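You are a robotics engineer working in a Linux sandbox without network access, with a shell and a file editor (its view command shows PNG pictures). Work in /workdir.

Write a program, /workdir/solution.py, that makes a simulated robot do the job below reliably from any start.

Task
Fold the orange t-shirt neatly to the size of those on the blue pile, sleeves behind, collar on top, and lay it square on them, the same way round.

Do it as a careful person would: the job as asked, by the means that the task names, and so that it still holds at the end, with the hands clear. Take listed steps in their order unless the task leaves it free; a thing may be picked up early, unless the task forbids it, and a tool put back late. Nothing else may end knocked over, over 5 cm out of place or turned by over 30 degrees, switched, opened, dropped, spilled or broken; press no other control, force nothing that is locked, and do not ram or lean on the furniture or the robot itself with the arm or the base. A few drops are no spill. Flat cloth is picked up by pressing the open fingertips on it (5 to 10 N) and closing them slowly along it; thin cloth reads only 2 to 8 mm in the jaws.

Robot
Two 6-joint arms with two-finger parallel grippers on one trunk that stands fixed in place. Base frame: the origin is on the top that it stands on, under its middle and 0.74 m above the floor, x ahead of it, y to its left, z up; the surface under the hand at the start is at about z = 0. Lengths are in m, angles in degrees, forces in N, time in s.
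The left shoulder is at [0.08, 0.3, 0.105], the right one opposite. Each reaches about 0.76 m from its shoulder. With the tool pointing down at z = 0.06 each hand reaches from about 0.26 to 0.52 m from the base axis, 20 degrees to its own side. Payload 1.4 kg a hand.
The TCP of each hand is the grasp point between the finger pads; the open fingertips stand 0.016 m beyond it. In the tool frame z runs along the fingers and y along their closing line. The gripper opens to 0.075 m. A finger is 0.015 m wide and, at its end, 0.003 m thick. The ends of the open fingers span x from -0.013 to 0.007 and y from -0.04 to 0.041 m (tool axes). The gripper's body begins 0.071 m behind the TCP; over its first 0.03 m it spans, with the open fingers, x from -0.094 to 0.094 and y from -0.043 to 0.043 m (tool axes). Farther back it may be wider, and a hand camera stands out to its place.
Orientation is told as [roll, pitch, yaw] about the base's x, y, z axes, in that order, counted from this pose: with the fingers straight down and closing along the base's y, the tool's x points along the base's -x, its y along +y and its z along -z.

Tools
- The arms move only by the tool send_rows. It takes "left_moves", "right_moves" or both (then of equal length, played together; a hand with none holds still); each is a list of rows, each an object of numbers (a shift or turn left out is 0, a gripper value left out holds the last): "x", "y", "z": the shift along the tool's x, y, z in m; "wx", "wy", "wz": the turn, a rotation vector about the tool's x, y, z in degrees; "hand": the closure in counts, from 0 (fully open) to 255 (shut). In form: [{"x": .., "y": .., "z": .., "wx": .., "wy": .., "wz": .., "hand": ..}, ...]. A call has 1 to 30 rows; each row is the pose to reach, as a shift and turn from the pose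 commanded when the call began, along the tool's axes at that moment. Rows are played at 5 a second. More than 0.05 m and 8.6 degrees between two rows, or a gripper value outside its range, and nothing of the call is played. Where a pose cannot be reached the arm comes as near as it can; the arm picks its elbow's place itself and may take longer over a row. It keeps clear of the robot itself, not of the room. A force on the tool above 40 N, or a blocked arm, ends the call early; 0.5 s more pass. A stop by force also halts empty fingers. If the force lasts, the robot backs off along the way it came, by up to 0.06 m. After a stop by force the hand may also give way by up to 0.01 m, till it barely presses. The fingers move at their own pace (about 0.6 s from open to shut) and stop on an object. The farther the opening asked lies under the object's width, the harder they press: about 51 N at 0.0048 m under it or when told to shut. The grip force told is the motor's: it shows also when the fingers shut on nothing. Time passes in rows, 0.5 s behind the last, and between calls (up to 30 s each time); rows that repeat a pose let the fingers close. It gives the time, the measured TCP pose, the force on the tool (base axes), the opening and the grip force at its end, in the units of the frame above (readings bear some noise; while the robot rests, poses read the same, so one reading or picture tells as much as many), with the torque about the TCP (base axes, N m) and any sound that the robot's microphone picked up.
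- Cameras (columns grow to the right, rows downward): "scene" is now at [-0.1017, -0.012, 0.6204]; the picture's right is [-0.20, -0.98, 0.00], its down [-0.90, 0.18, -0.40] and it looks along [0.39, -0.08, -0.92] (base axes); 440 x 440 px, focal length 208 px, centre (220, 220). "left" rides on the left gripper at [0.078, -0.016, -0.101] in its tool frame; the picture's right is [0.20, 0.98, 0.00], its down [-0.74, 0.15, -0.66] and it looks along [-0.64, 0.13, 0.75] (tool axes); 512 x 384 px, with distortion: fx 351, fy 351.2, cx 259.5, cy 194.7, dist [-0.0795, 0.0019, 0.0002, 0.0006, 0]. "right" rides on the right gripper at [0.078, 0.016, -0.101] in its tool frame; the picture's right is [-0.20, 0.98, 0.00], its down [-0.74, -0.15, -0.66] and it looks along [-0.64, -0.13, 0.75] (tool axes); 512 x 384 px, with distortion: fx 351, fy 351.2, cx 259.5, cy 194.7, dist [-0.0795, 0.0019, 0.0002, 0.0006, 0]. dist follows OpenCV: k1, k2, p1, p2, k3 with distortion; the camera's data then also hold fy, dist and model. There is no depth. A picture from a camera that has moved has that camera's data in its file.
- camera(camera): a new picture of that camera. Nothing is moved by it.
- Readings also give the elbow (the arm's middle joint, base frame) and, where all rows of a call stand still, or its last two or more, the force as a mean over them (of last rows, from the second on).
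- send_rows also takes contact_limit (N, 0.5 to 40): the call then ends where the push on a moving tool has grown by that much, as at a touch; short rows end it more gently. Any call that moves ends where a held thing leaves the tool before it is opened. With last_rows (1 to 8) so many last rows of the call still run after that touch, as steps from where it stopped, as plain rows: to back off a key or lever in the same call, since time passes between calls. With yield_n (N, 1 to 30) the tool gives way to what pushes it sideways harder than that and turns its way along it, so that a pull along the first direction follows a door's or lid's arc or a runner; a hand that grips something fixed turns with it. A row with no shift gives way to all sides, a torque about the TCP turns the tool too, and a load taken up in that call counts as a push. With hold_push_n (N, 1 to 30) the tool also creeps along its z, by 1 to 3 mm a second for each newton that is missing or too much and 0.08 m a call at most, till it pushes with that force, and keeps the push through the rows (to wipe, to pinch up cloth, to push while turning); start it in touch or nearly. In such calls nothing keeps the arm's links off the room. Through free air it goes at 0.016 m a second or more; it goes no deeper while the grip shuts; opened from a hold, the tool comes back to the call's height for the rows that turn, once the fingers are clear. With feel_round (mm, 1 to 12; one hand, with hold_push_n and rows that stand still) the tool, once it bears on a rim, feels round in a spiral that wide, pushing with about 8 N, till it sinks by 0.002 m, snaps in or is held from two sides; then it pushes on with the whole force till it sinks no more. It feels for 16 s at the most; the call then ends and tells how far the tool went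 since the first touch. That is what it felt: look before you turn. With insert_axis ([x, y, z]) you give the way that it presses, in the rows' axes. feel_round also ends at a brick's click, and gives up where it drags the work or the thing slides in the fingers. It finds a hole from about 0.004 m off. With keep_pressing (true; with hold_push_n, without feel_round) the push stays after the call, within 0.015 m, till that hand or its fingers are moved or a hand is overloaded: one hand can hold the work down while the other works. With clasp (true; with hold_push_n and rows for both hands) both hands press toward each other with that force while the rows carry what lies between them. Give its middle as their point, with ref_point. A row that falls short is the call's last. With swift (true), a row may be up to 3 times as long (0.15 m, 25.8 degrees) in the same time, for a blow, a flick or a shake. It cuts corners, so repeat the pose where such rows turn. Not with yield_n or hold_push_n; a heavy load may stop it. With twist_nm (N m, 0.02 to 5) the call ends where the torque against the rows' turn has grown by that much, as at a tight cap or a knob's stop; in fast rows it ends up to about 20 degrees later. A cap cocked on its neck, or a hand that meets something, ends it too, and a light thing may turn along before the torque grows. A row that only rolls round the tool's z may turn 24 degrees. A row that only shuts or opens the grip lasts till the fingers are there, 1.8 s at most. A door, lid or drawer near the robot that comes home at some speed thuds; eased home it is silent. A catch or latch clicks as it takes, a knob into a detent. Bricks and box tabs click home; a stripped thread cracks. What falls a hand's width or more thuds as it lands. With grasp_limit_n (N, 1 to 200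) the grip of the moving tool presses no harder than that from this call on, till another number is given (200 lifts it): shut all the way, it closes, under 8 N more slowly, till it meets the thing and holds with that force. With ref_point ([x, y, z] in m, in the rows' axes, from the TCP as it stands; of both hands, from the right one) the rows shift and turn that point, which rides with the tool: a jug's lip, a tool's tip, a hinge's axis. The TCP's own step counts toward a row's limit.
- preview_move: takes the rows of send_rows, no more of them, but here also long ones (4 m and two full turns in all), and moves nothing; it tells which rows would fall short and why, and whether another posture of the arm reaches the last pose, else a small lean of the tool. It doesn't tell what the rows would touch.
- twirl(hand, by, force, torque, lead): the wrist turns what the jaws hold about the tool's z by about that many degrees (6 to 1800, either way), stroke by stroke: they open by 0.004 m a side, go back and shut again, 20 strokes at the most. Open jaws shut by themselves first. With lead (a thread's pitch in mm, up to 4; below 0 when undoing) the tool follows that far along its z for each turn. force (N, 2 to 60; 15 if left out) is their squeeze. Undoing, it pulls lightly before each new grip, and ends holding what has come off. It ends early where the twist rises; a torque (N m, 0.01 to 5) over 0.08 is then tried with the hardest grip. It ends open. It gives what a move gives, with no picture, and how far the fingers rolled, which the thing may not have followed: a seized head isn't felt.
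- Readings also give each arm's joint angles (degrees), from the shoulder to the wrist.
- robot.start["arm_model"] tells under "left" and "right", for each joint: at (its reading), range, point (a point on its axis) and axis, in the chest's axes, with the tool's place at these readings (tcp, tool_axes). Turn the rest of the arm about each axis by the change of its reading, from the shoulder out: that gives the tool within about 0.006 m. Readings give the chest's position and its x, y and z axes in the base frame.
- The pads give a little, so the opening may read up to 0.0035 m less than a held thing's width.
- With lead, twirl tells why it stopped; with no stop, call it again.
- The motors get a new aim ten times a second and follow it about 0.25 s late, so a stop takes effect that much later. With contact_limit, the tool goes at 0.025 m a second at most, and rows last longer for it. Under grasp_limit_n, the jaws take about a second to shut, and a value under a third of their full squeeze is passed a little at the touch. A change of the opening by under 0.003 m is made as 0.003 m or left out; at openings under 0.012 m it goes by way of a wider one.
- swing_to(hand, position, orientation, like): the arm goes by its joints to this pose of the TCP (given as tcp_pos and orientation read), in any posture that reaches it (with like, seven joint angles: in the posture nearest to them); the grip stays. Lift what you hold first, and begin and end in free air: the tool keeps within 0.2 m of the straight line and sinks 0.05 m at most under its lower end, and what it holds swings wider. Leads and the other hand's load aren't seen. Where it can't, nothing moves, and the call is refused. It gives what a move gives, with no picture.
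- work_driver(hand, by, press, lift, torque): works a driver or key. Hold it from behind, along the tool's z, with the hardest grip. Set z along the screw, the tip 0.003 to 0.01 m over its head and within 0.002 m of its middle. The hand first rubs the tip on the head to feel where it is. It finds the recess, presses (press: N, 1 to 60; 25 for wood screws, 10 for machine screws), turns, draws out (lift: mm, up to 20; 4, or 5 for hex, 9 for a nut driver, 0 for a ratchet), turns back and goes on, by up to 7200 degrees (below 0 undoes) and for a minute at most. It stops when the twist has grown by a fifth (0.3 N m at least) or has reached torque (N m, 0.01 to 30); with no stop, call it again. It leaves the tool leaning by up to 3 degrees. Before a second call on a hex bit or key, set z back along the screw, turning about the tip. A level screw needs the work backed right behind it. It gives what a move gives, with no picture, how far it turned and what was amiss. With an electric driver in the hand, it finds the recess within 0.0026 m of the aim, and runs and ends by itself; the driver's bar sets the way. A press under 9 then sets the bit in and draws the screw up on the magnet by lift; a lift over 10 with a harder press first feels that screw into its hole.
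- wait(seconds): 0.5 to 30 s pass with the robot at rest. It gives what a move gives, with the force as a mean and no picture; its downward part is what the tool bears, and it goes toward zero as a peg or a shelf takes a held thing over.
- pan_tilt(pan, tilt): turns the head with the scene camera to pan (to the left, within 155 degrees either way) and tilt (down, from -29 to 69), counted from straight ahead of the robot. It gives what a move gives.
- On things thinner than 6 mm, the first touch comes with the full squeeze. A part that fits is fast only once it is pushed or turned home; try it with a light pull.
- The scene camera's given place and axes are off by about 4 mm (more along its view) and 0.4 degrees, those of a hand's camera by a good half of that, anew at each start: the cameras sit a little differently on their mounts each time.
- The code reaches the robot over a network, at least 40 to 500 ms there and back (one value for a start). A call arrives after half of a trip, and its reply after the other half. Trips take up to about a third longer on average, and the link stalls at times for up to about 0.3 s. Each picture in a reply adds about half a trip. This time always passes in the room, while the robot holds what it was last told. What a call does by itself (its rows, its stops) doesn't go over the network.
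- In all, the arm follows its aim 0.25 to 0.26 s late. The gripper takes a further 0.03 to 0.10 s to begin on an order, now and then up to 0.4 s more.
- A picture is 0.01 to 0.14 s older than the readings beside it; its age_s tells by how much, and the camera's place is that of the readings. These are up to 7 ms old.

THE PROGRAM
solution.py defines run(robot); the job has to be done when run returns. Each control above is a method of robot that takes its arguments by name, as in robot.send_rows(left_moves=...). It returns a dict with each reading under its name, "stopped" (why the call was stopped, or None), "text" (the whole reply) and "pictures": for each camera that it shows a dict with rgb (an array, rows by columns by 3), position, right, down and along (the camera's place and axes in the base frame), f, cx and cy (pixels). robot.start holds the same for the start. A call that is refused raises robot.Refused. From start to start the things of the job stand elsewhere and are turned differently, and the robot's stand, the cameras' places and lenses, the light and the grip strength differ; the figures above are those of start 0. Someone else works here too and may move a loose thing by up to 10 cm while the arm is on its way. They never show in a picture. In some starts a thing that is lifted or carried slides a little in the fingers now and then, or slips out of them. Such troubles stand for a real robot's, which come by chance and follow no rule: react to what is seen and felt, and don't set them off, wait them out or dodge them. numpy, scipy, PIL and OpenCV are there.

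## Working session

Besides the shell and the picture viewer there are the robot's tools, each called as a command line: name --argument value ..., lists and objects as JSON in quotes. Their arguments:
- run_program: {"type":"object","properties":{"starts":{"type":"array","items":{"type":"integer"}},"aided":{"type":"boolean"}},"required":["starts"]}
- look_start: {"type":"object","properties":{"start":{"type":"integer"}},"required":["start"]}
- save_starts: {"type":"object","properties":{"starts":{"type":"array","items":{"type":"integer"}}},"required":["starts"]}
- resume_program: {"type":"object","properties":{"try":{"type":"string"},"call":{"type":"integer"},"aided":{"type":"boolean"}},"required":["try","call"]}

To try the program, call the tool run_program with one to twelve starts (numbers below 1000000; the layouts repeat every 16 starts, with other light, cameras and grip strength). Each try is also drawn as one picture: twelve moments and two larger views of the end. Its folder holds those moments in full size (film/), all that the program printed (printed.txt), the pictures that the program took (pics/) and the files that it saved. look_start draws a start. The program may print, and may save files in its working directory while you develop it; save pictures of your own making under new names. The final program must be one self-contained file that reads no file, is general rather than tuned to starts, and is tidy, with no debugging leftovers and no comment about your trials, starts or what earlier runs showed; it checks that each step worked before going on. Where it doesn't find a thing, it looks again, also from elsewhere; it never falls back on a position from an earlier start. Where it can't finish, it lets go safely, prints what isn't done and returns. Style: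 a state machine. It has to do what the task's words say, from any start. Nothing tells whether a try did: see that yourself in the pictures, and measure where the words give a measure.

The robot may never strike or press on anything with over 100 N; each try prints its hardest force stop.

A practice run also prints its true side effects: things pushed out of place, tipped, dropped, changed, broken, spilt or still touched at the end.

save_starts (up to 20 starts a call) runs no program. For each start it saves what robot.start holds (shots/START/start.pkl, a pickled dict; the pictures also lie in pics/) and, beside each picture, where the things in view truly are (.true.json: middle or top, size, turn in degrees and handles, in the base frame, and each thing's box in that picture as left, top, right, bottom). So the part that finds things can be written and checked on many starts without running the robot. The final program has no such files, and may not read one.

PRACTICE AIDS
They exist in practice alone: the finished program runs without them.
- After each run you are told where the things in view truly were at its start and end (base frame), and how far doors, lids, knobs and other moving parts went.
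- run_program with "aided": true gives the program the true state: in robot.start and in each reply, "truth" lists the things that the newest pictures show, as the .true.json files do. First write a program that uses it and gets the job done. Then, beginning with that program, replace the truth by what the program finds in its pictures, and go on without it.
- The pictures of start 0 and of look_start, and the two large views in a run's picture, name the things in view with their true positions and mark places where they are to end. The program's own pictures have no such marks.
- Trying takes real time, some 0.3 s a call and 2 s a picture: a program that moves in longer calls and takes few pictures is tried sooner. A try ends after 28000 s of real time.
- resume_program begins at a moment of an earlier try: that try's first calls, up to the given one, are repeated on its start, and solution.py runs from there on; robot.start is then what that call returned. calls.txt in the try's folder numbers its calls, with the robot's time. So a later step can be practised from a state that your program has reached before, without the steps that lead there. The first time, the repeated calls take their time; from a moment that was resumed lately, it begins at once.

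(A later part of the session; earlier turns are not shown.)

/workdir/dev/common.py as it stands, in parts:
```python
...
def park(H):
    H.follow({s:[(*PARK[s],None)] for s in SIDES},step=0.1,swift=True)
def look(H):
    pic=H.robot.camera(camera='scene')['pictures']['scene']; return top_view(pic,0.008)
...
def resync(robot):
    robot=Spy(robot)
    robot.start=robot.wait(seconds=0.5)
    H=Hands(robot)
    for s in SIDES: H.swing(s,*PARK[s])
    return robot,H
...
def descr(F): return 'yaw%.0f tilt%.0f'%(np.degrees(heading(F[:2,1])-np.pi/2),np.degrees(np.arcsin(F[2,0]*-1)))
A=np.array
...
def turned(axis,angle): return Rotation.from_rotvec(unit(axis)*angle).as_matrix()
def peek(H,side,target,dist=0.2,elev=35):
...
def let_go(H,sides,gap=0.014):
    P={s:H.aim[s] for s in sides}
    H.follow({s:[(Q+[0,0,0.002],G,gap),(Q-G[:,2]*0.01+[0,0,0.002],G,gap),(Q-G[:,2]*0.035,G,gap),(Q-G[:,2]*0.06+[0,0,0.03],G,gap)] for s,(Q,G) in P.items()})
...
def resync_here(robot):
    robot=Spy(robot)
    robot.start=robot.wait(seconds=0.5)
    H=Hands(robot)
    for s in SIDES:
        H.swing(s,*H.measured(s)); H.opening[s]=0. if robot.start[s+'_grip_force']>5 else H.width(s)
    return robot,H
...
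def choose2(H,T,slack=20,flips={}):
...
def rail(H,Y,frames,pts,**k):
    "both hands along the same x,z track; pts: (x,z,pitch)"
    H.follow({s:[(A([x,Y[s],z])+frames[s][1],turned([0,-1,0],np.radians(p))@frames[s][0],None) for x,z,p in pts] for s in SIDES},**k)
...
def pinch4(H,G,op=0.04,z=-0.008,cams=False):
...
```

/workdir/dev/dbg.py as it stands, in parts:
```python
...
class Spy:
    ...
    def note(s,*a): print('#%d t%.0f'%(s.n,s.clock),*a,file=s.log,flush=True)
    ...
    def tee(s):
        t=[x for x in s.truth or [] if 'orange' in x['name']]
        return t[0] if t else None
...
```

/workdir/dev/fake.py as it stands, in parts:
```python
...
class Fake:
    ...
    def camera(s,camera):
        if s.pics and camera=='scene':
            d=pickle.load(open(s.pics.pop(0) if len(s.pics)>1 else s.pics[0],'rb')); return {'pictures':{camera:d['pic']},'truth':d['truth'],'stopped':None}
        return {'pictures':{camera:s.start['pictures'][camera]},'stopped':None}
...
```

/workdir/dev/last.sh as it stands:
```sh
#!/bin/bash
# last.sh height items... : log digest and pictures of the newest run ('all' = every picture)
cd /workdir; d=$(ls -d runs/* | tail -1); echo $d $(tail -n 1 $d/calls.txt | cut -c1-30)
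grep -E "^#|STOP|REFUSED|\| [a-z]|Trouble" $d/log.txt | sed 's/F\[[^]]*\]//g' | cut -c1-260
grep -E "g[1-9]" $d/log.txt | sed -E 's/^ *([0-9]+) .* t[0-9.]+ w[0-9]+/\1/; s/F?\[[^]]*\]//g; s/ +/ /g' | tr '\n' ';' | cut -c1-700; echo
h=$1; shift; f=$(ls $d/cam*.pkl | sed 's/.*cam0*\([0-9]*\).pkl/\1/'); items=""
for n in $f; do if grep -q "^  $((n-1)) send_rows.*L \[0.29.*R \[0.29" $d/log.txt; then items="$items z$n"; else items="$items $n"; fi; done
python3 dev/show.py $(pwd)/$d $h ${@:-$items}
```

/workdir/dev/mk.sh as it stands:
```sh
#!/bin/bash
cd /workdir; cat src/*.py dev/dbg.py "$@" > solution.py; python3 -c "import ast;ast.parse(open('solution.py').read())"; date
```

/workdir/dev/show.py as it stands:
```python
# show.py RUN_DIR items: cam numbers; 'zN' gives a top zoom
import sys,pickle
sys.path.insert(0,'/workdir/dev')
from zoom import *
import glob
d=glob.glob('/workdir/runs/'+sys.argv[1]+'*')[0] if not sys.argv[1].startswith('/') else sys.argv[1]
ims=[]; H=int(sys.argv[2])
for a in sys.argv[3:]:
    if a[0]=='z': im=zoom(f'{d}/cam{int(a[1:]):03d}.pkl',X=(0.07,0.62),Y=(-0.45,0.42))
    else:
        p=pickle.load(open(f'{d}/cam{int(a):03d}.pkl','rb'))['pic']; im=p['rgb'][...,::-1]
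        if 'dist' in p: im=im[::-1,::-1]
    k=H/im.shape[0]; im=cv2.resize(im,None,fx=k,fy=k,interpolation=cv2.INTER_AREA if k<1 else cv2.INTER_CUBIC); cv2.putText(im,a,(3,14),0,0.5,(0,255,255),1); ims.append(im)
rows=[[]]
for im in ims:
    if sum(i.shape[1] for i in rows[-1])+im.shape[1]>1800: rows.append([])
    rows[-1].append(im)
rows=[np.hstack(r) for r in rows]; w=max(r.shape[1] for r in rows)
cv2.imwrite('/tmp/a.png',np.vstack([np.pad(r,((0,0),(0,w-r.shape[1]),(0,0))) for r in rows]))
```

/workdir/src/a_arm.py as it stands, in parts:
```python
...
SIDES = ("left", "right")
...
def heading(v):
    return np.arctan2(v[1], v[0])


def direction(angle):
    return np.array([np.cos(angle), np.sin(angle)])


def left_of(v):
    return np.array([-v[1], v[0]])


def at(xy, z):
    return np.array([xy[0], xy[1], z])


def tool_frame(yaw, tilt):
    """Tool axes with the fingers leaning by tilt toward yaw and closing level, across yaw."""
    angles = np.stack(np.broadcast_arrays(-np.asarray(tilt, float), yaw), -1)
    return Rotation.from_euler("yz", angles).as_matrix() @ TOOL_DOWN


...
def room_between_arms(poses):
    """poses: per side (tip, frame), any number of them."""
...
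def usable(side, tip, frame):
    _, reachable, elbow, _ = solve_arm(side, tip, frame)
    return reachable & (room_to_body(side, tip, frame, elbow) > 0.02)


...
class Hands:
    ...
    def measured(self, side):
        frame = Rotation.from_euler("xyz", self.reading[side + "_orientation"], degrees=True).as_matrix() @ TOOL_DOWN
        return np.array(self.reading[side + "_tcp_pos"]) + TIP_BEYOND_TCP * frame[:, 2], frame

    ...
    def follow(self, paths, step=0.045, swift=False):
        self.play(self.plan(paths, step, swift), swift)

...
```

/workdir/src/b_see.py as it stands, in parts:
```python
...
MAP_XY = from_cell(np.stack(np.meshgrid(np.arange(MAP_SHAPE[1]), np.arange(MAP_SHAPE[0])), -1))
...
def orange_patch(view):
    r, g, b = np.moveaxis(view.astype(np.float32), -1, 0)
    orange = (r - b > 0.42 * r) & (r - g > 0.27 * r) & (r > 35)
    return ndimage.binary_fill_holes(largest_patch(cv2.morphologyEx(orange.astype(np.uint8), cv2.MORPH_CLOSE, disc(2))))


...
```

View /tmp/a.png

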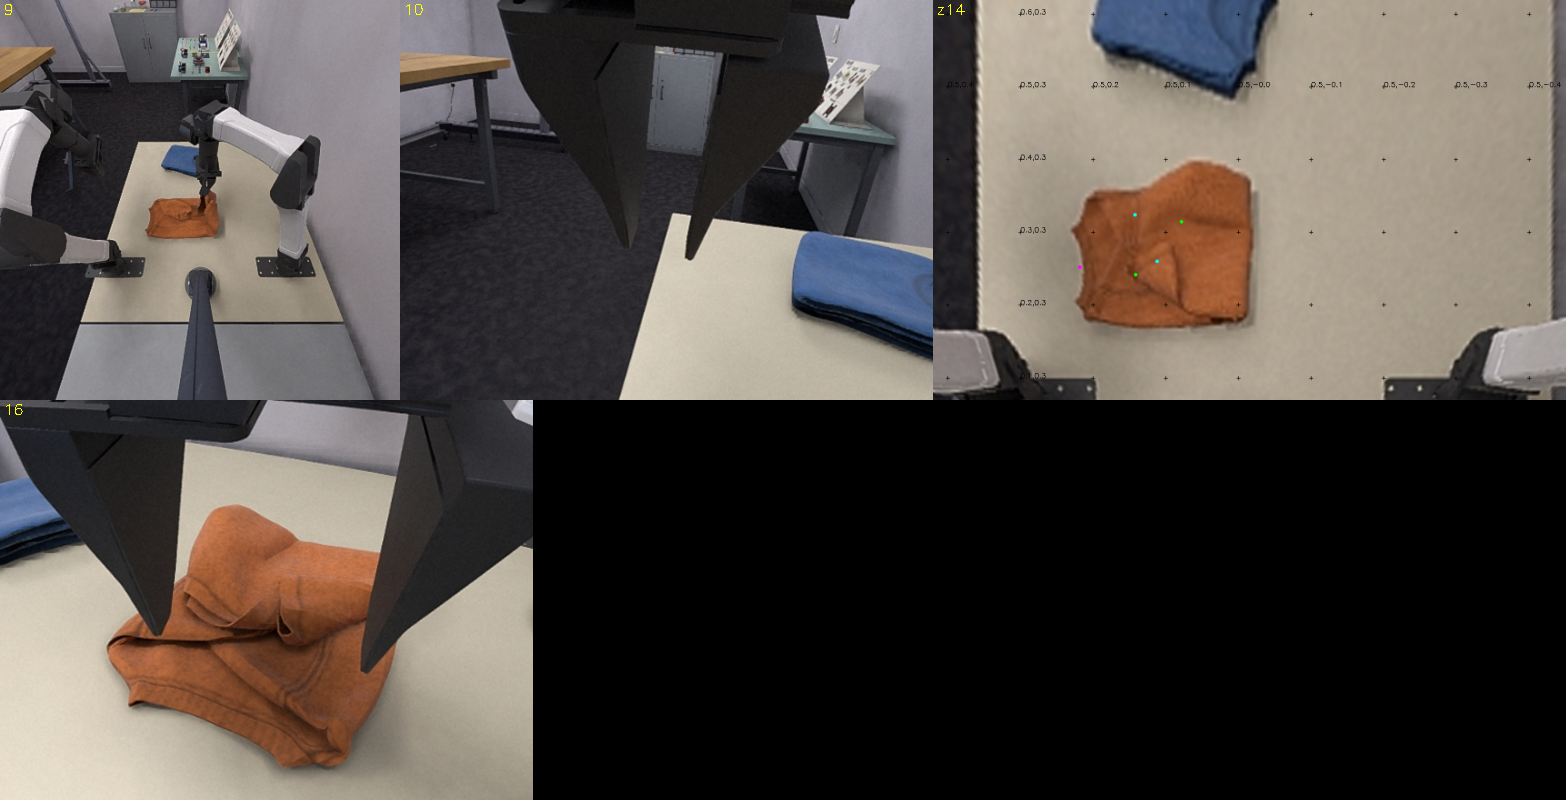

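```bash
cd /workdir && cat > dev/exp9.py <<'E'
def run(robot):
    robot,H=resync_here(robot)
    try:
        F={'left':tool_frame(-np.pi/2,0.),'right':tool_frame(np.pi/2,0.)}
        Y={'left':0.189,'right':-0.189}; fr={s:(F[s],A([0,0,0])) for s in SIDES}
        rail(H,Y,fr,[(0.42,0.35,60),(0.40,0.31,55),(0.225,0.135,15)],step=0.04)
        robot.camera(camera='scene')
        rail(H,Y,fr,[(0.265,0.16,15),(0.30,0.145,10),(0.38,0.07,-10),(0.42,0.03,-20),(0.43,0.015,-25)],step=0.03)
        for s in SIDES: robot.camera(camera=s)
        let_go(H,SIDES,0.02)
        park(H); look(H)
    except Exception as e:
        robot.note('EXC',traceback.format_exc()); print('EXC',e)
E
dev/mk.sh dev/common.py dev/exp9.py
```

```text
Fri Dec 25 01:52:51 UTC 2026
```

resume_program --try "025_start11" --call 82 --aided true

```text
start 11: the program ran to its end; ended at 134 s after 11 calls; force stops 0; side effects: none; picture: runs/029_start11/film.png
truly, at the start (base frame, m): orange t-shirt middle [0.16, 0.06, 0.028], its own corners (two of the hem, then the upper outer ends) [[0.184, 0.121, 0.002], [0.094, 0.101, 0.002], [0.064, 0.074, 0.001], [0.246, 0.096, 0.001]], the middle of its top edge [0.13, -0.037, 0.002], 21% lying open; folded blue t-shirt middle [0.587, 0.073, 0.031], turned 165.0 degrees; folded blue t-shirt middle [0.587, 0.064, 0.01], turned 162.0 degrees
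truly, at the end (base frame, m): orange t-shirt middle [0.366, 0.031, 0.009], its own corners (two of the hem, then the upper outer ends) [[0.387, -0.185, 0.002], [0.401, -0.192, 0.01], [0.311, 0.143, 0.005], [0.372, 0.117, 0.001]], the middle of its top edge [0.352, 0.222, 0.002], 45% lying open; folded blue t-shirt middle [0.587, 0.073, 0.031], turned 165.0 degrees
```

```bash
cd /workdir && dev/last.sh 400
```

```text
runs/029_start11 93 134.1 s camera
2 L w0.0034 g19;3 R w0.0029 g17;4 L w0.0034 g19 R w0.0027 g16 n=10;6 L w0.0034 g18 R w0.0027 g16 n=11;
```

View /tmp/a.png

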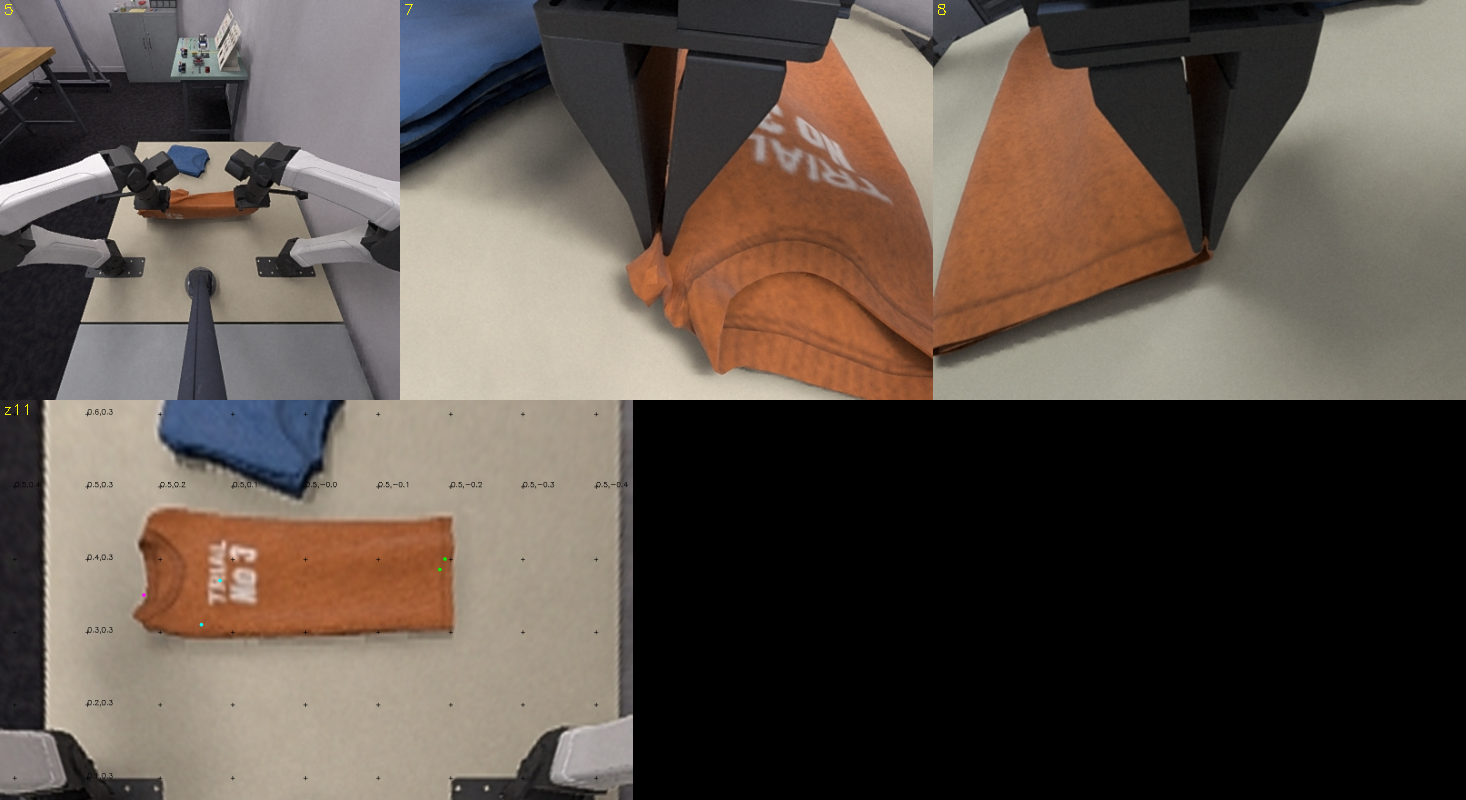

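```bash
cd /workdir && cat > dev/exp9.py <<'E'
def run(robot):
    robot,H=resync_here(robot)
    try:
        F={'left':tool_frame(-np.pi/2,0.),'right':tool_frame(np.pi/2,0.)}
        Y={'left':0.189,'right':-0.189}; fr={s:(F[s],A([0,0,0])) for s in SIDES}
        rail(H,Y,fr,[(0.39,0.35,60),(0.37,0.31,55),(0.235,0.175,20)],step=0.04)
        rail(H,Y,fr,[(0.27,0.16,15),(0.36,0.07,-10),(0.40,0.03,-20),(0.41,0.015,-25)],step=0.03)
        let_go(H,SIDES,0.02)
        park(H); look(H)
    except Exception as e:
        robot.note('EXC',traceback.format_exc()); print('EXC',e)
E
dev/mk.sh dev/common.py dev/exp9.py
```

```text
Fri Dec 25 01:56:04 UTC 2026
```

resume_program --try "025_start11" --call 82 --aided true

```text
start 11: the program ran to its end; ended at 133 s after 8 calls; force stops 0; side effects: none; picture: runs/030_start11/film.png
truly, at the start (base frame, m): orange t-shirt middle [0.16, 0.06, 0.028], its own corners (two of the hem, then the upper outer ends) [[0.184, 0.121, 0.002], [0.094, 0.101, 0.002], [0.064, 0.074, 0.001], [0.246, 0.096, 0.001]], the middle of its top edge [0.13, -0.037, 0.002], 21% lying open; folded blue t-shirt middle [0.587, 0.073, 0.031], turned 165.0 degrees; folded blue t-shirt middle [0.587, 0.064, 0.01], turned 162.0 degrees
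truly, at the end (base frame, m): orange t-shirt middle [0.344, 0.03, 0.01], its own corners (two of the hem, then the upper outer ends) [[0.355, -0.189, 0.003], [0.378, -0.192, 0.013], [0.308, 0.14, 0.005], [0.329, 0.131, 0.001]], the middle of its top edge [0.335, 0.222, 0.002], 45% lying open; folded blue t-shirt middle [0.587, 0.073, 0.031], turned 165.0 degrees
```

```bash
cd /workdir && dev/last.sh 450
```

```text
runs/030_start11 90 133.3 s camera
2 L w0.0034 g19;3 R w0.0029 g17;4 L w0.0034 g19 R w0.0027 g17 n=9;5 L w0.0034 g18 R w0.0027 g16 n=10;
```

View /tmp/a.png

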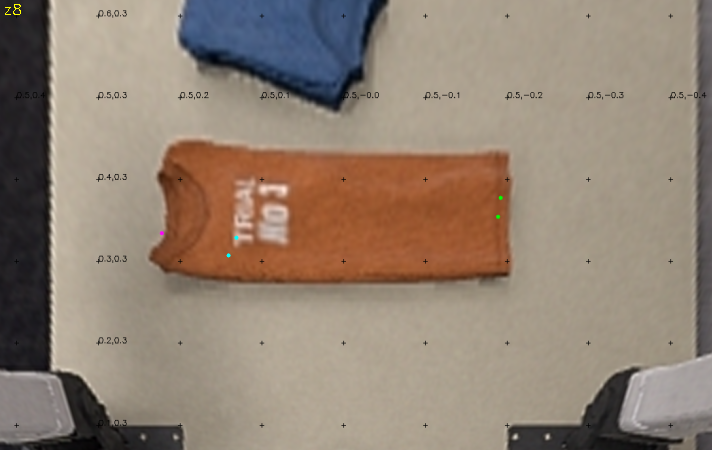

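```bash
cd /workdir && grep -E "camera|send_rows" runs/029_start11/log.txt | cut -c1-230; grep -E "  14 camera" runs/025_start11/log.txt | cut -c1-230
```

```text
  4 send_rows t127.8 w18 L [0.2228, 0.1865, 0.153] F[1.5, -0.3, 3.1] w0.0034 g19 R [0.222, -0.1849, 0.153] F[2.5, 1.4, 4.1] w0.0027 g16 n=10
  5 camera t127.8 w19 scene oc [[0.374, -0.187, 0.002], [0.246, -0.198, 0.092], [0.279, 0.144, 0.005], [0.365, 0.119, 0.001]] neck [0.23, 0.22, 0.057] open 0.47 top 0.152
  6 send_rows t130.8 w31 L [0.4343, 0.1895, 0.0322] F[-7.8, 2.7, -0.9] w0.0034 g18 R [0.4412, -0.1881, 0.0301] F[-13.1, -3.2, -2.2] w0.0027 g16 n=11
  7 camera t130.8 w32 left oc [[0.387, -0.186, 0.002], [0.403, -0.192, 0.009], [0.31, 0.143, 0.005], [0.371, 0.117, 0.001]] neck [0.353, 0.222, 0.004] open 0.45 top 0.032
  8 camera t130.8 w34 right oc [[0.387, -0.186, 0.002], [0.403, -0.192, 0.009], [0.31, 0.143, 0.005], [0.371, 0.117, 0.001]] neck [0.353, 0.222, 0.004] open 0.45 top 0.032
  9 send_rows t132.6 w40 L [0.4454, 0.1932, 0.1166] F[0.1, -0.7, -3.0] w0.0204 g0 R [0.4491, -0.1941, 0.1168] F[-1.3, 1.0, -2.4] w0.0197 g0 n=5
  10 send_rows t134.0 w41 L [0.2945, 0.3322, 0.2377] F[-1.9, -0.2, -1.6] w0.0204 g0 R [0.2981, -0.3324, 0.2406] F[2.7, -0.4, 5.1] w0.0197 g0 n=4
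  11 camera t134.0 w42 scene oc [[0.387, -0.185, 0.002], [0.401, -0.192, 0.01], [0.311, 0.143, 0.005], [0.372, 0.117, 0.001]] neck [0.352, 0.222, 0.002] open 0.45 top 0.028
  14 camera t122.5 w45 scene oc [[0.432, -0.189, 0.137], [0.441, -0.186, 0.341], [0.465, 0.16, 0.247], [0.389, 0.128, 0.075]] neck [0.424, 0.213, 0.306] open 0.18 top 0.396
```

```bash
cd /workdir && cat > dev/exp9.py <<'E'
def run(robot):
    robot,H=resync_here(robot)
    try:
        F={'left':tool_frame(-np.pi/2,0.),'right':tool_frame(np.pi/2,0.)}
        Y={'left':0.189,'right':-0.189}; fr={s:(F[s],A([0,0,0])) for s in SIDES}
        rail(H,Y,fr,[(0.34,0.37,60),(0.32,0.33,55),(0.3,0.27,45),(0.23,0.17,20)],step=0.03)
        robot.camera(camera='scene')
        xe=min(robot.tee()['own_corners'][:2],key=lambda c:c[2])[0]+0.015; x=xe+0.11; robot.note('edge',xe)
        rail(H,Y,fr,[(x-0.175,0.18,20),(x-0.14,0.16,15),(x-0.05,0.07,-10),(x-0.01,0.03,-20),(x,0.015,-25)],step=0.03)
        let_go(H,SIDES,0.02)
        park(H); look(H)
    except Exception as e:
        robot.note('EXC',traceback.format_exc()); print('EXC',e)
E
dev/mk.sh dev/common.py dev/exp9.py
```

```text
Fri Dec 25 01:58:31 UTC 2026
```

resume_program --try "025_start11" --call 82 --aided true

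```text
start 11: the program ran to its end; ended at 134 s after 9 calls; force stops 0; side effects: none; picture: runs/031_start11/film.png
truly, at the start (base frame, m): orange t-shirt middle [0.16, 0.06, 0.028], its own corners (two of the hem, then the upper outer ends) [[0.184, 0.121, 0.002], [0.094, 0.101, 0.002], [0.064, 0.074, 0.001], [0.246, 0.096, 0.001]], the middle of its top edge [0.13, -0.037, 0.002], 21% lying open; folded blue t-shirt middle [0.587, 0.073, 0.031], turned 165.0 degrees; folded blue t-shirt middle [0.587, 0.064, 0.01], turned 162.0 degrees
truly, at the end (base frame, m): orange t-shirt middle [0.35, 0.029, 0.009], its own corners (two of the hem, then the upper outer ends) [[0.32, -0.193, 0.002], [0.405, -0.192, 0.005], [0.306, 0.145, 0.02], [0.274, 0.128, 0.001]], the middle of its top edge [0.35, 0.221, 0.002], 53% lying open; folded blue t-shirt middle [0.587, 0.073, 0.031], turned 165.0 degrees
```

```bash
cd /workdir && dev/last.sh 450
```

```text
runs/031_start11 91 134.3 s camera
#5 t128 edge 0.321
2 L w0.0034 g19;3 R w0.0029 g17;4 L w0.0034 g19 R w0.0027 g17 n=12;6 L w0.0034 g18 R w0.0027 g16 n=11;
```

View /tmp/a.png

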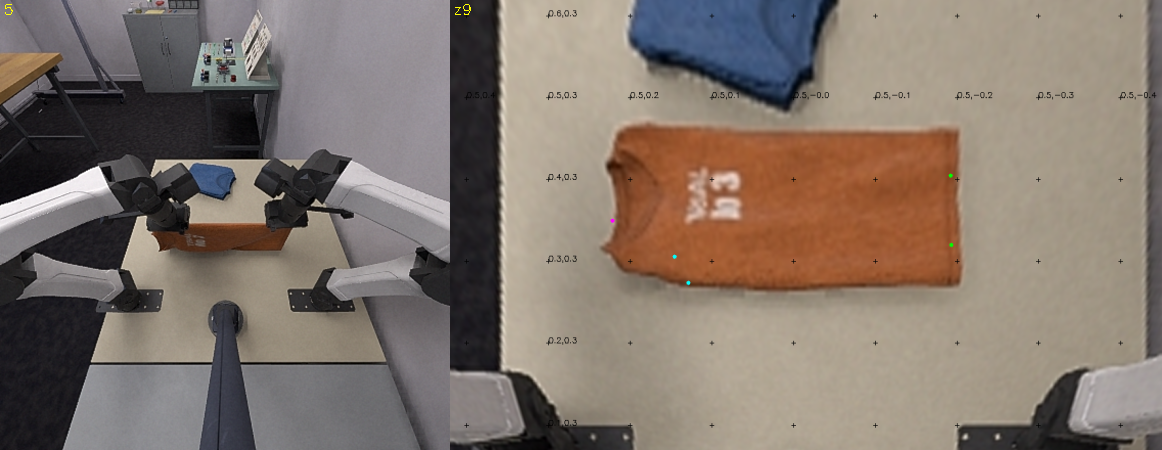

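```bash
cd /workdir && cat > dev/exp9.py <<'E'
def run(robot):
    robot,H=resync(robot)
    try:
        F={'left':tool_frame(-np.pi/2,0.),'right':tool_frame(np.pi/2,0.)}
        y=0.01
        G={'left':(A([0.447-0.024,y]),A([-1.,0]),F['left']),'right':(A([0.257+0.024,y]),A([1.,0]),F['right'])}
        pinch4(H,G,op=0.04,cams=True)
        X={'left':0.40,'right':0.40-0.15}
        def go(pts,**k): H.follow({s:[(A([X[s],y,z]),F[s],None) for y,z in pts] for s in SIDES},**k)
        go([(0.01,0.1),(0.05,0.27)])
        robot.camera(camera='scene')
        go([(0.11,0.26),(0.1,0.225),(-0.06,0.05),(-0.1,0.018)],step=0.035)
        let_go(H,SIDES,0.025)
        park(H); look(H); peek(H,'left',A([0.33,0.0,0.02]),dist=0.3,elev=35)
    except Exception as e:
        robot.note('EXC',traceback.format_exc()); print('EXC',e)
E
dev/mk.sh dev/common.py dev/exp9.py; python3 dev/fake.py 11; tail -3 /tmp/fk_start11/log.txt
```

```text
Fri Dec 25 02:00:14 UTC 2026
EXC the arms would come too near each other
11 clock 0
    raise Trouble("the arms would come too near each other")
<run_path>.Trouble: the arms would come too near each other
```

```bash
cd /workdir && cat > /tmp/t.py <<'E'
exec(open('/workdir/src/a_arm.py').read())
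A=np.array
def opts(side,p,close,devs=(0,)):
    out=[]
    for flip in (-1,1):
      for dev in devs:
        for t in range(-40,51,10):
            F=tool_frame(close+np.radians(dev)+flip*np.pi/2,np.radians(t))
            if usable(side,at(p,0),F) and usable(side,at(p,0.06),F): out.append((flip,dev,t,F))
    return out
for y in (0.0,0.1,0.2):
  for name,close,d in (('edge',0.,0.142),('across',np.pi/2,0.16)):
    for far in SIDES:
        P={s:A([0.355+(d/2 if s==far else -d/2),y]) for s in SIDES}
        res=[]
        for a in opts('left',P['left'],close,(-20,0,20)):
            for b in opts('right',P['right'],close,(-20,0,20)):
                r=room_between_arms({'left':(at(P['left'],0),a[3]),'right':(at(P['right'],0),b[3])})
                if r>0.025: res.append((max(abs(a[2]),abs(b[2]))+0.3*(abs(a[2])+abs(b[2]))+0.5*(abs(a[1])+abs(b[1])),a[:3],b[:3],round(float(r),3)))
        res.sort(); print(y,name,'far',far,res[:2])
E
python3 /tmp/t.py
```

```text
0.0 edge far left [(26.0, (1, -20, -10), (1, 0, 10), 0.034), (33.0, (1, -20, -10), (1, 20, 0), 0.026)]
0.0 edge far right [(26.0, (-1, 0, 10), (-1, 20, -10), 0.034), (33.0, (-1, -20, 0), (-1, 20, -10), 0.026)]
0.0 across far left [(55.0, (-1, 0, 10), (1, 0, -40), 0.027), (65.0, (-1, -20, 10), (1, 0, -40), 0.039)]
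0.0 across far right [(55.0, (1, 0, -40), (-1, 0, 10), 0.027), (65.0, (1, 0, -40), (-1, 20, 10), 0.039)]
0.1 edge far left [(29.0, (1, 0, -20), (1, 0, 10), 0.029), (29.0, (1, 0, -10), (1, 0, 20), 0.029)]
0.1 edge far right [(36.0, (-1, 0, 0), (-1, 20, -20), 0.04), (39.0, (-1, 0, 10), (-1, 20, -20), 0.052)]
0.1 across far left [(49.0, (-1, -20, 0), (1, 0, -30), 0.025), (49.0, (-1, 20, 0), (1, 0, -30), 0.025)]
0.1 across far right []
0.2 edge far left [(39.0, (1, 0, 0), (1, 0, 30), 0.029), (42.0, (1, 0, -10), (1, 0, 30), 0.037)]
0.2 edge far right [(62.0, (1, 0, 0), (1, -20, 40), 0.027), (65.0, (1, 0, -10), (1, -20, 40), 0.028)]
0.2 across far left [(49.0, (-1, -20, 0), (1, 0, -30), 0.025), (49.0, (-1, 20, 0), (1, 0, -30), 0.025)]
0.2 across far right []
```

```bash
cd /workdir && sed -i "s/F={'left':tool_frame(-np.pi\/2,0.),'right':tool_frame(np.pi\/2,0.)}/F={'left':tool_frame(np.pi\/2,-0.35),'right':tool_frame(np.pi\/2,0.35)}/" dev/exp9.py && dev/mk.sh dev/common.py dev/exp9.py; python3 dev/fake.py 11; tail -12 /tmp/fk_start11/log.txt | cut -c1-200
```

```text
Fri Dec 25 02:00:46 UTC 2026
11 clock 16
  9 send_rows t6.2 w0 L [0.42299, 0.01549, 0.02703] F[0.0, -0.2, -0.3] w0.0030 g50 R [0.281, 0.00451, 0.02703] F[-0.1, -0.1, -0.7] w0.0030 g50 n=5 | 
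  10 camera t6.2 w0 left
  11 camera t6.2 w0 right
#11 t6 held {'left': 0.003, 'right': 0.003}
  12 send_rows t8.3 w0 L [0.39695, 0.0568, 0.28416] F[0.0, -0.2, -0.3] w0.0030 g50 R [0.24837, 0.04169, 0.28358] F[-0.1, -0.1, -0.7] w0.0030 g50 n=7 | 
  13 camera t8.3 w0 scene
  14 send_rows t11.6 w0 L [0.39993, -0.09451, 0.03303] F[0.0, -0.2, -0.3] w0.0030 g50 R [0.25, -0.10549, 0.03303] F[-0.1, -0.1, -0.7] w0.0030 g50 n=13 | 
  15 send_rows t13.3 w0 L [0.39963, -0.07394, 0.11939] F[0.0, -0.2, -0.3] w0.0250 g50 R [0.25, -0.12606, 0.11939] F[-0.1, -0.1, -0.7] w0.0250 g50 n=5 | 
  16 send_rows t15.0 w0 L [0.29325, 0.33, 0.2345] F[0.0, -0.2, -0.3] w0.0250 g50 R [0.29324, -0.33, 0.2345] F[-0.1, -0.1, -0.7] w0.0250 g50 n=5 | 
  17 camera t15.0 w0 scene
  18 send_rows t16.5 w0 L [0.21778, 0.09032, 0.11027] F[0.0, -0.2, -0.3] w0.0750 g50 n=4 | 
  19 camera t16.5 w0 left
```

resume_program --try "031_start11" --call 91 --aided true

```text
start 11: the program ran to its end; ended at 154 s after 19 calls; force stops 0; side effects: none; picture: runs/032_start11/film.png
truly, at the start (base frame, m): orange t-shirt middle [0.16, 0.06, 0.028], its own corners (two of the hem, then the upper outer ends) [[0.184, 0.121, 0.002], [0.094, 0.101, 0.002], [0.064, 0.074, 0.001], [0.246, 0.096, 0.001]], the middle of its top edge [0.13, -0.037, 0.002], 21% lying open; folded blue t-shirt middle [0.587, 0.073, 0.031], turned 165.0 degrees; folded blue t-shirt middle [0.587, 0.064, 0.01], turned 162.0 degrees
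truly, at the end (base frame, m): orange t-shirt middle [0.325, -0.029, 0.015], its own corners (two of the hem, then the upper outer ends) [[0.264, -0.016, 0.006], [0.407, 0.01, 0.001], [0.374, 0.057, 0.001], [0.201, -0.023, 0.001]], the middle of its top edge [0.325, 0.108, 0.002], 37% lying open; folded blue t-shirt middle [0.587, 0.073, 0.031], turned 165.0 degrees; folded blue t-shirt middle [0.587, 0.064, 0.01], turned 162.0 degrees
```

```bash
cd /workdir && dev/last.sh 330
```

```text
runs/032_start11 110 154.2 s camera
#5 t140 touch {'left': ([0.4456, 0.0068, 0.0078], 5.4), 'right': ([0.2655, 0.0163, 0.0133], 11.7)}
#11 t144 held {'left': 0.0021, 'right': 0.004}
9 L w0.0021 g48 R w0.0040 g8 n=5;12 L w0.0021 g48 R w0.0040 g8 n=7;14 L w0.0021 g48 R w0.0040 g8 n=13;
```

View /tmp/a.png

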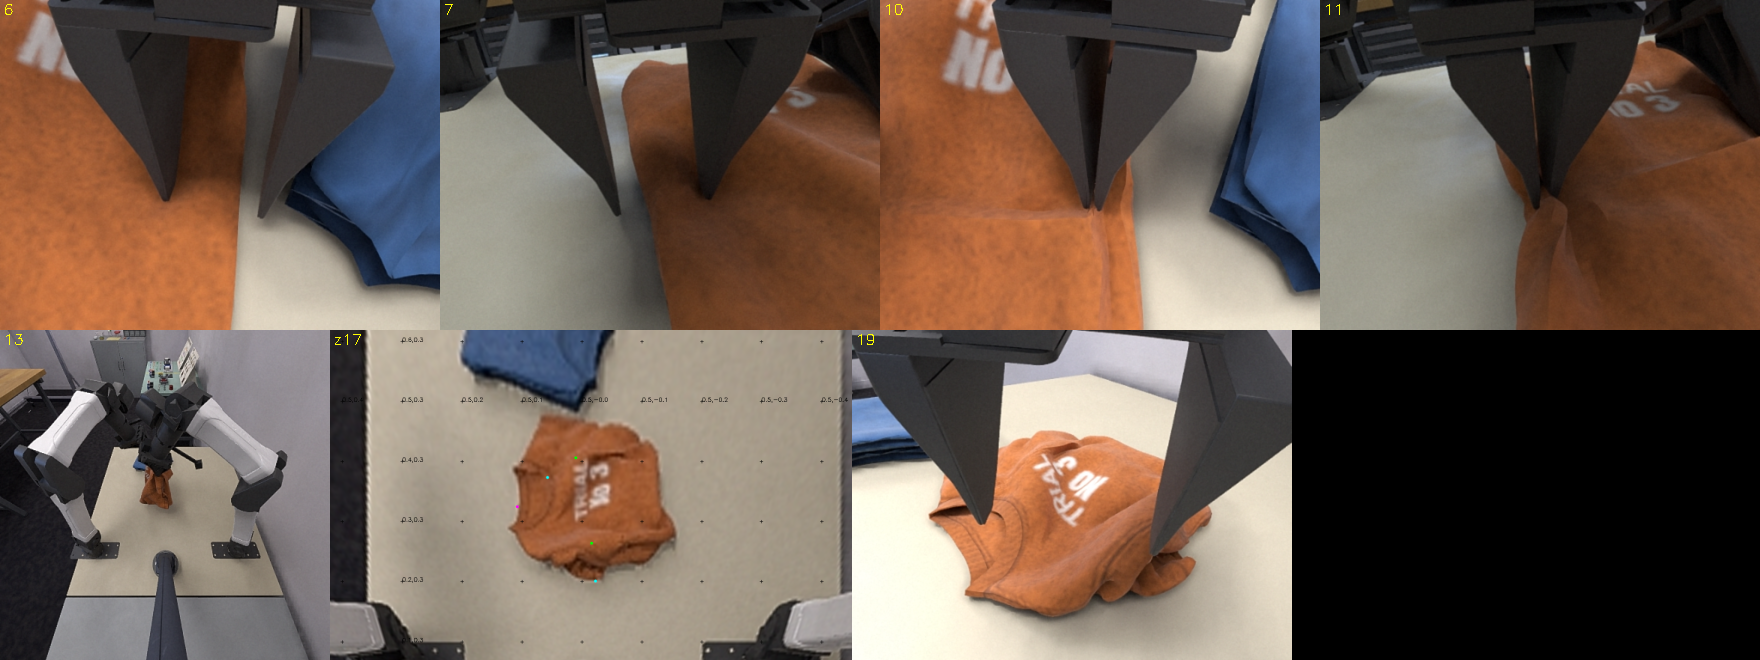

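```bash
cd /workdir && cat >> dev/common.py <<'E'
def rot2(a): return A([[np.cos(a),-np.sin(a)],[np.sin(a),np.cos(a)]])
def slide_plan(H,C,centre,goal,turn,n=7):
    "C: side->contact; returns side->(tips,frames)"
    ts=np.linspace(0,1,n); O={}
    for s,c in C.items():
        tips=A([at(centre+(goal-centre)*t+rot2(turn*t)@(c-centre),0.) for t in ts])
        yaw,t0,t1=(g.ravel() for g in np.meshgrid(np.radians(np.arange(-180,180,15)),np.radians(np.arange(-30,41,10)),np.radians(np.arange(-30,41,10)),indexing='ij'))
        F=tool_frame((yaw[:,None]+turn*ts).ravel(),(t0[:,None]+(t1-t0)[:,None]*ts).ravel()).reshape(-1,n,3,3)
        T=np.broadcast_to(tips,F.shape[:2]+(3,))
        ok=usable(s,T,F).all(1)&usable(s,T[:,[0,-1]]+[0,0,0.07],F[:,[0,-1]]).all(1)
        cost=np.abs(t0)+np.abs(t1); i=np.flatnonzero(ok); i=i[cost[i].argsort()[:60]]
        O[s]=(T[i],F[i],cost[i])
    if len(C)==1: s=list(C)[0]; return {s:(O[s][0][0],O[s][1][0])}
    i,j=(g.ravel() for g in np.meshgrid(range(len(O['left'][2])),range(len(O['right'][2]))))
    room=room_between_arms({'left':(O['left'][0][i],O['left'][1][i]),'right':(O['right'][0][j],O['right'][1][j])}).min(1)
    k=(O['left'][2][i]+O['right'][2][j]+60*np.maximum(0,0.035-room)).argmin(); H.robot.note('slide room',room[k],[descr(f) for f in O['left'][1][i[k]][[0,-1]]],[descr(f) for f in O['right'][1][j[k]][[0,-1]]])
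    return {'left':(O['left'][0][i[k]],O['left'][1][i[k]]),'right':(O['right'][0][j[k]],O['right'][1][j[k]])}
def slide(H,C,centre,goal,turn,z=-0.004,op=0.075):
    P=slide_plan(H,C,centre,goal,turn)
    H.follow({s:[(T[0]+[0,0,0.07],F[0],op)] for s,(T,F) in P.items()},step=0.1,swift=True)
    H.follow({s:[(T[0]+[0,0,zz],F[0],op) for zz in (0.025,z,z)] for s,(T,F) in P.items()})
    H.robot.note('press',{s:(H.measured(s)[0].round(4).tolist(),H.reading[s+'_ft_force'][2]) for s in P})
    H.follow({s:[(t+[0,0,z],f,op) for t,f in zip(T[1:],F[1:])]+[(T[-1]+[0,0,zz],F[-1],op) for zz in (z,0.02,0.07)] for s,(T,F) in P.items()},step=0.03)
E
cat > dev/exp9.py <<'E'
def run(robot):
    robot,H=resync(robot)
    try:
        c=A([0.267,0.005])
        slide(H,{'left':c+[0,0.115],'right':c-[0,0.115]},c,A([0.285,-0.105]),-np.pi/2)
        park(H); look(H)
    except Exception as e:
        robot.note('EXC',traceback.format_exc()); print('EXC',e)
E
dev/mk.sh dev/common.py dev/exp9.py; python3 dev/fake.py 11; tail -12 /tmp/fk_start11/log.txt | cut -c1-200
```

```text
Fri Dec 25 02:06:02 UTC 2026
11 clock 8
  1 wait t0.0 w0
  2 swing_to t0.0 w0 L [0.2932381078121488, 0.33, 0.2345009245925864] F[0.0, -0.2, -0.3] w0.0750 g0
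  3 swing_to t0.0 w0 R [0.2932381078121488, -0.33, 0.2345009245925864] F[-0.1, -0.1, -0.7] w0.0750 g0
#3 t0 slide room 0.07425832851708764 ['yaw0 tilt-0', 'yaw-90 tilt30'] ['yaw45 tilt-0', 'yaw-45 tilt-0']
  4 send_rows t1.3 w1 L [0.267, 0.12, 0.086] F[0.0, -0.2, -0.3] w0.0750 g50 R [0.267, -0.11, 0.086] F[-0.1, -0.1, -0.7] w0.0750 g50 n=3 | 
  5 send_rows t2.6 w1 L [0.267, 0.12, 0.012] F[0.0, -0.2, -0.3] w0.0750 g50 R [0.267, -0.11, 0.012] F[-0.1, -0.1, -0.7] w0.0750 g50 n=3 | 
#5 t3 press {'left': ([0.267, 0.12, -0.004], -0.3), 'right': ([0.267, -0.11, -0.004], -0.7)}
  6 send_rows t6.5 w1 L [0.4, -0.097, 0.08386] F[0.0, -0.2, -0.3] w0.0750 g50 R [0.17, -0.105, 0.086] F[-0.1, -0.1, -0.7] w0.0750 g50 n=16 | 
  7 send_rows t8.2 w1 L [0.29324, 0.33, 0.2345] F[0.0, -0.2, -0.3] w0.0750 g50 R [0.29324, -0.33, 0.2345] F[-0.1, -0.1, -0.7] w0.0750 g50 n=5 | 
  8 camera t8.2 w1 scene
```

resume_program --try "026_start11" --call 102 --aided true

```text
start 11: the program ran to its end; ended at 160 s after 8 calls; force stops 0; side effects: none; picture: runs/033_start11/film.png
truly, at the start (base frame, m): orange t-shirt middle [0.16, 0.06, 0.028], its own corners (two of the hem, then the upper outer ends) [[0.184, 0.121, 0.002], [0.094, 0.101, 0.002], [0.064, 0.074, 0.001], [0.246, 0.096, 0.001]], the middle of its top edge [0.13, -0.037, 0.002], 21% lying open; folded blue t-shirt middle [0.587, 0.073, 0.031], turned 165.0 degrees; folded blue t-shirt middle [0.587, 0.064, 0.01], turned 162.0 degrees
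truly, at the end (base frame, m): orange t-shirt middle [0.311, -0.104, 0.008], its own corners (two of the hem, then the upper outer ends) [[0.097, -0.176, 0.017], [0.096, -0.086, 0.007], [0.433, -0.153, 0.006], [0.4, -0.064, 0.023]], the middle of its top edge [0.494, -0.063, 0.004], 51% lying open; folded blue t-shirt middle [0.587, 0.073, 0.031], turned 165.0 degrees; folded blue t-shirt middle [0.587, 0.064, 0.01], turned 162.0 degrees
```

```bash
cd /workdir && dev/last.sh 450
```

```text
runs/033_start11 110 159.5 s camera
#3 t151 slide room 0.07425832851708764 ['yaw0 tilt-0', 'yaw-90 tilt30'] ['yaw45 tilt-0', 'yaw-45 tilt-0']
#5 t154 press {'left': ([0.2663, 0.1184, 0.0048], 6.4), 'right': ([0.2681, -0.1075, 0.0044], 6.0)}
```

View /tmp/a.png

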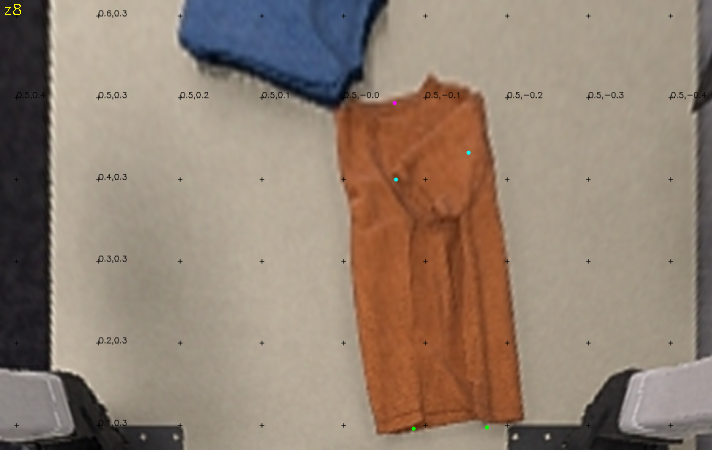

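```bash
cd /workdir && cat >> dev/common.py <<'E'
def rect_of(view,towards):
    m=orange_patch(view); P=MAP_XY[m].astype(np.float32); (cx,cy),(w,h),ang=cv2.minAreaRect(P)
    a=max([direction(np.radians(ang)+k*np.pi/2) for k in range(4)],key=lambda d:d@towards); l=left_of(a)
    return A([cx,cy]),a,np.ptp(P@a),np.ptp(P@l)
E
cat > dev/exp9.py <<'E'
def run(robot):
    robot,H=resync(robot)
    try:
        c=A([0.30,-0.105]); a=direction(np.radians(8))
        slide(H,{'left':c+a*0.115,'right':c-a*0.115},c,A([0.295,-0.12]),np.radians(-20))
        park(H); c,a,L,W=rect_of(look(H),A([1.,0])); l=left_of(a); robot.note(c,a,L,W)
        top=c+a*L/2; sg={'left':1,'right':-1}
        P={s:top-a*0.058+l*sg[s]*0.075 for s in SIDES}
        F=choose2(H,{s:(P[s]+a*0.02,heading(a)) for s in SIDES},slack=10)
        pinch4(H,{s:(P[s],-a,F[s]) for s in SIDES},op=0.05,cams=True)
        def go(pts,**k): H.follow({s:[(at(P[s]+a*d+l*sg[s]*0.003,z),turned(-at(l,0),np.radians(p))@F[s],None) for d,z,p in pts] for s in SIDES},**k)
        go([(-0.01,0.06,0),(0.0,0.17,20),(-0.1,0.175,20)],step=0.035)
        robot.camera(camera='scene')
        hem=A(robot.tee()['own_corners'])[:2,:2].mean(0); d=(hem-P['left'])@a+0.025; robot.note('d',d)
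        go([(d+0.13,0.15,20),(d+0.03,0.06,15),(d,0.02,15)],step=0.035)
        let_go(H,SIDES,0.025)
        park(H); look(H); peek(H,'left',A([0.3,-0.12,0.02]),dist=0.3,elev=35)
    except Exception as e:
        robot.note('EXC',traceback.format_exc()); print('EXC',e)
E
dev/mk.sh dev/common.py dev/exp9.py
```

```text
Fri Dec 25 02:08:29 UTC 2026
```

resume_program --try "033_start11" --call 110 --aided true

```text
start 11: the program ran to its end; ended at 187 s after 24 calls; force stops 0; side effects: none; picture: runs/034_start11/film.png
truly, at the start (base frame, m): orange t-shirt middle [0.16, 0.06, 0.028], its own corners (two of the hem, then the upper outer ends) [[0.184, 0.121, 0.002], [0.094, 0.101, 0.002], [0.064, 0.074, 0.001], [0.246, 0.096, 0.001]], the middle of its top edge [0.13, -0.037, 0.002], 21% lying open; folded blue t-shirt middle [0.587, 0.073, 0.031], turned 165.0 degrees; folded blue t-shirt middle [0.587, 0.064, 0.01], turned 162.0 degrees
truly, at the end (base frame, m): orange t-shirt middle [0.259, -0.149, 0.016], its own corners (two of the hem, then the upper outer ends) [[0.11, -0.116, 0.011], [0.161, -0.036, 0.007], [0.219, -0.164, 0.022], [0.234, -0.106, 0.007]], the middle of its top edge [0.264, -0.235, 0.033], 33% lying open; folded blue t-shirt middle [0.566, 0.082, 0.031], turned 162.0 degrees; folded blue t-shirt middle [0.567, 0.072, 0.01], turned 159.0 degrees
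```

```bash
cd /workdir && dev/last.sh 300
```

```text
runs/034_start11 134 187.1 s camera
#3 t162 slide room 0.06648117284998142 ['yaw-60 tilt20', 'yaw-80 tilt30'] ['yaw-195 tilt-0', 'yaw-215 tilt-0']
#5 t166 press {'left': ([0.4168, -0.0945, 0.0109], 6.0), 'right': ([0.1904, -0.1128, 0.01], 13.1)}
#8 t170 [ 0.31441173 -0.11964707] [ 0.97618706 -0.21693047] 0.424966735118411 0.1895972287062568
#8 t170 choose {'left': 'yaw-103 tilt60', 'right': 'yaw77 tilt-0'} room 0.045
#10 t174 touch {'left': ([0.517, -0.093, 0.0656], 18.5), 'right': ([0.4753, -0.2321, 0.0039], 7.4)}
#16 t177 held {'left': 0.0, 'right': 0.0017}
#18 t180 d -0.3062816589182849
14 L w0.0000 g42 R w0.0017 g56 n=5;17 L w0.0000 g42 R w0.0017 g55 n=9;19 L w0.0000 g42 R w0.0017 g56 n=9;
```

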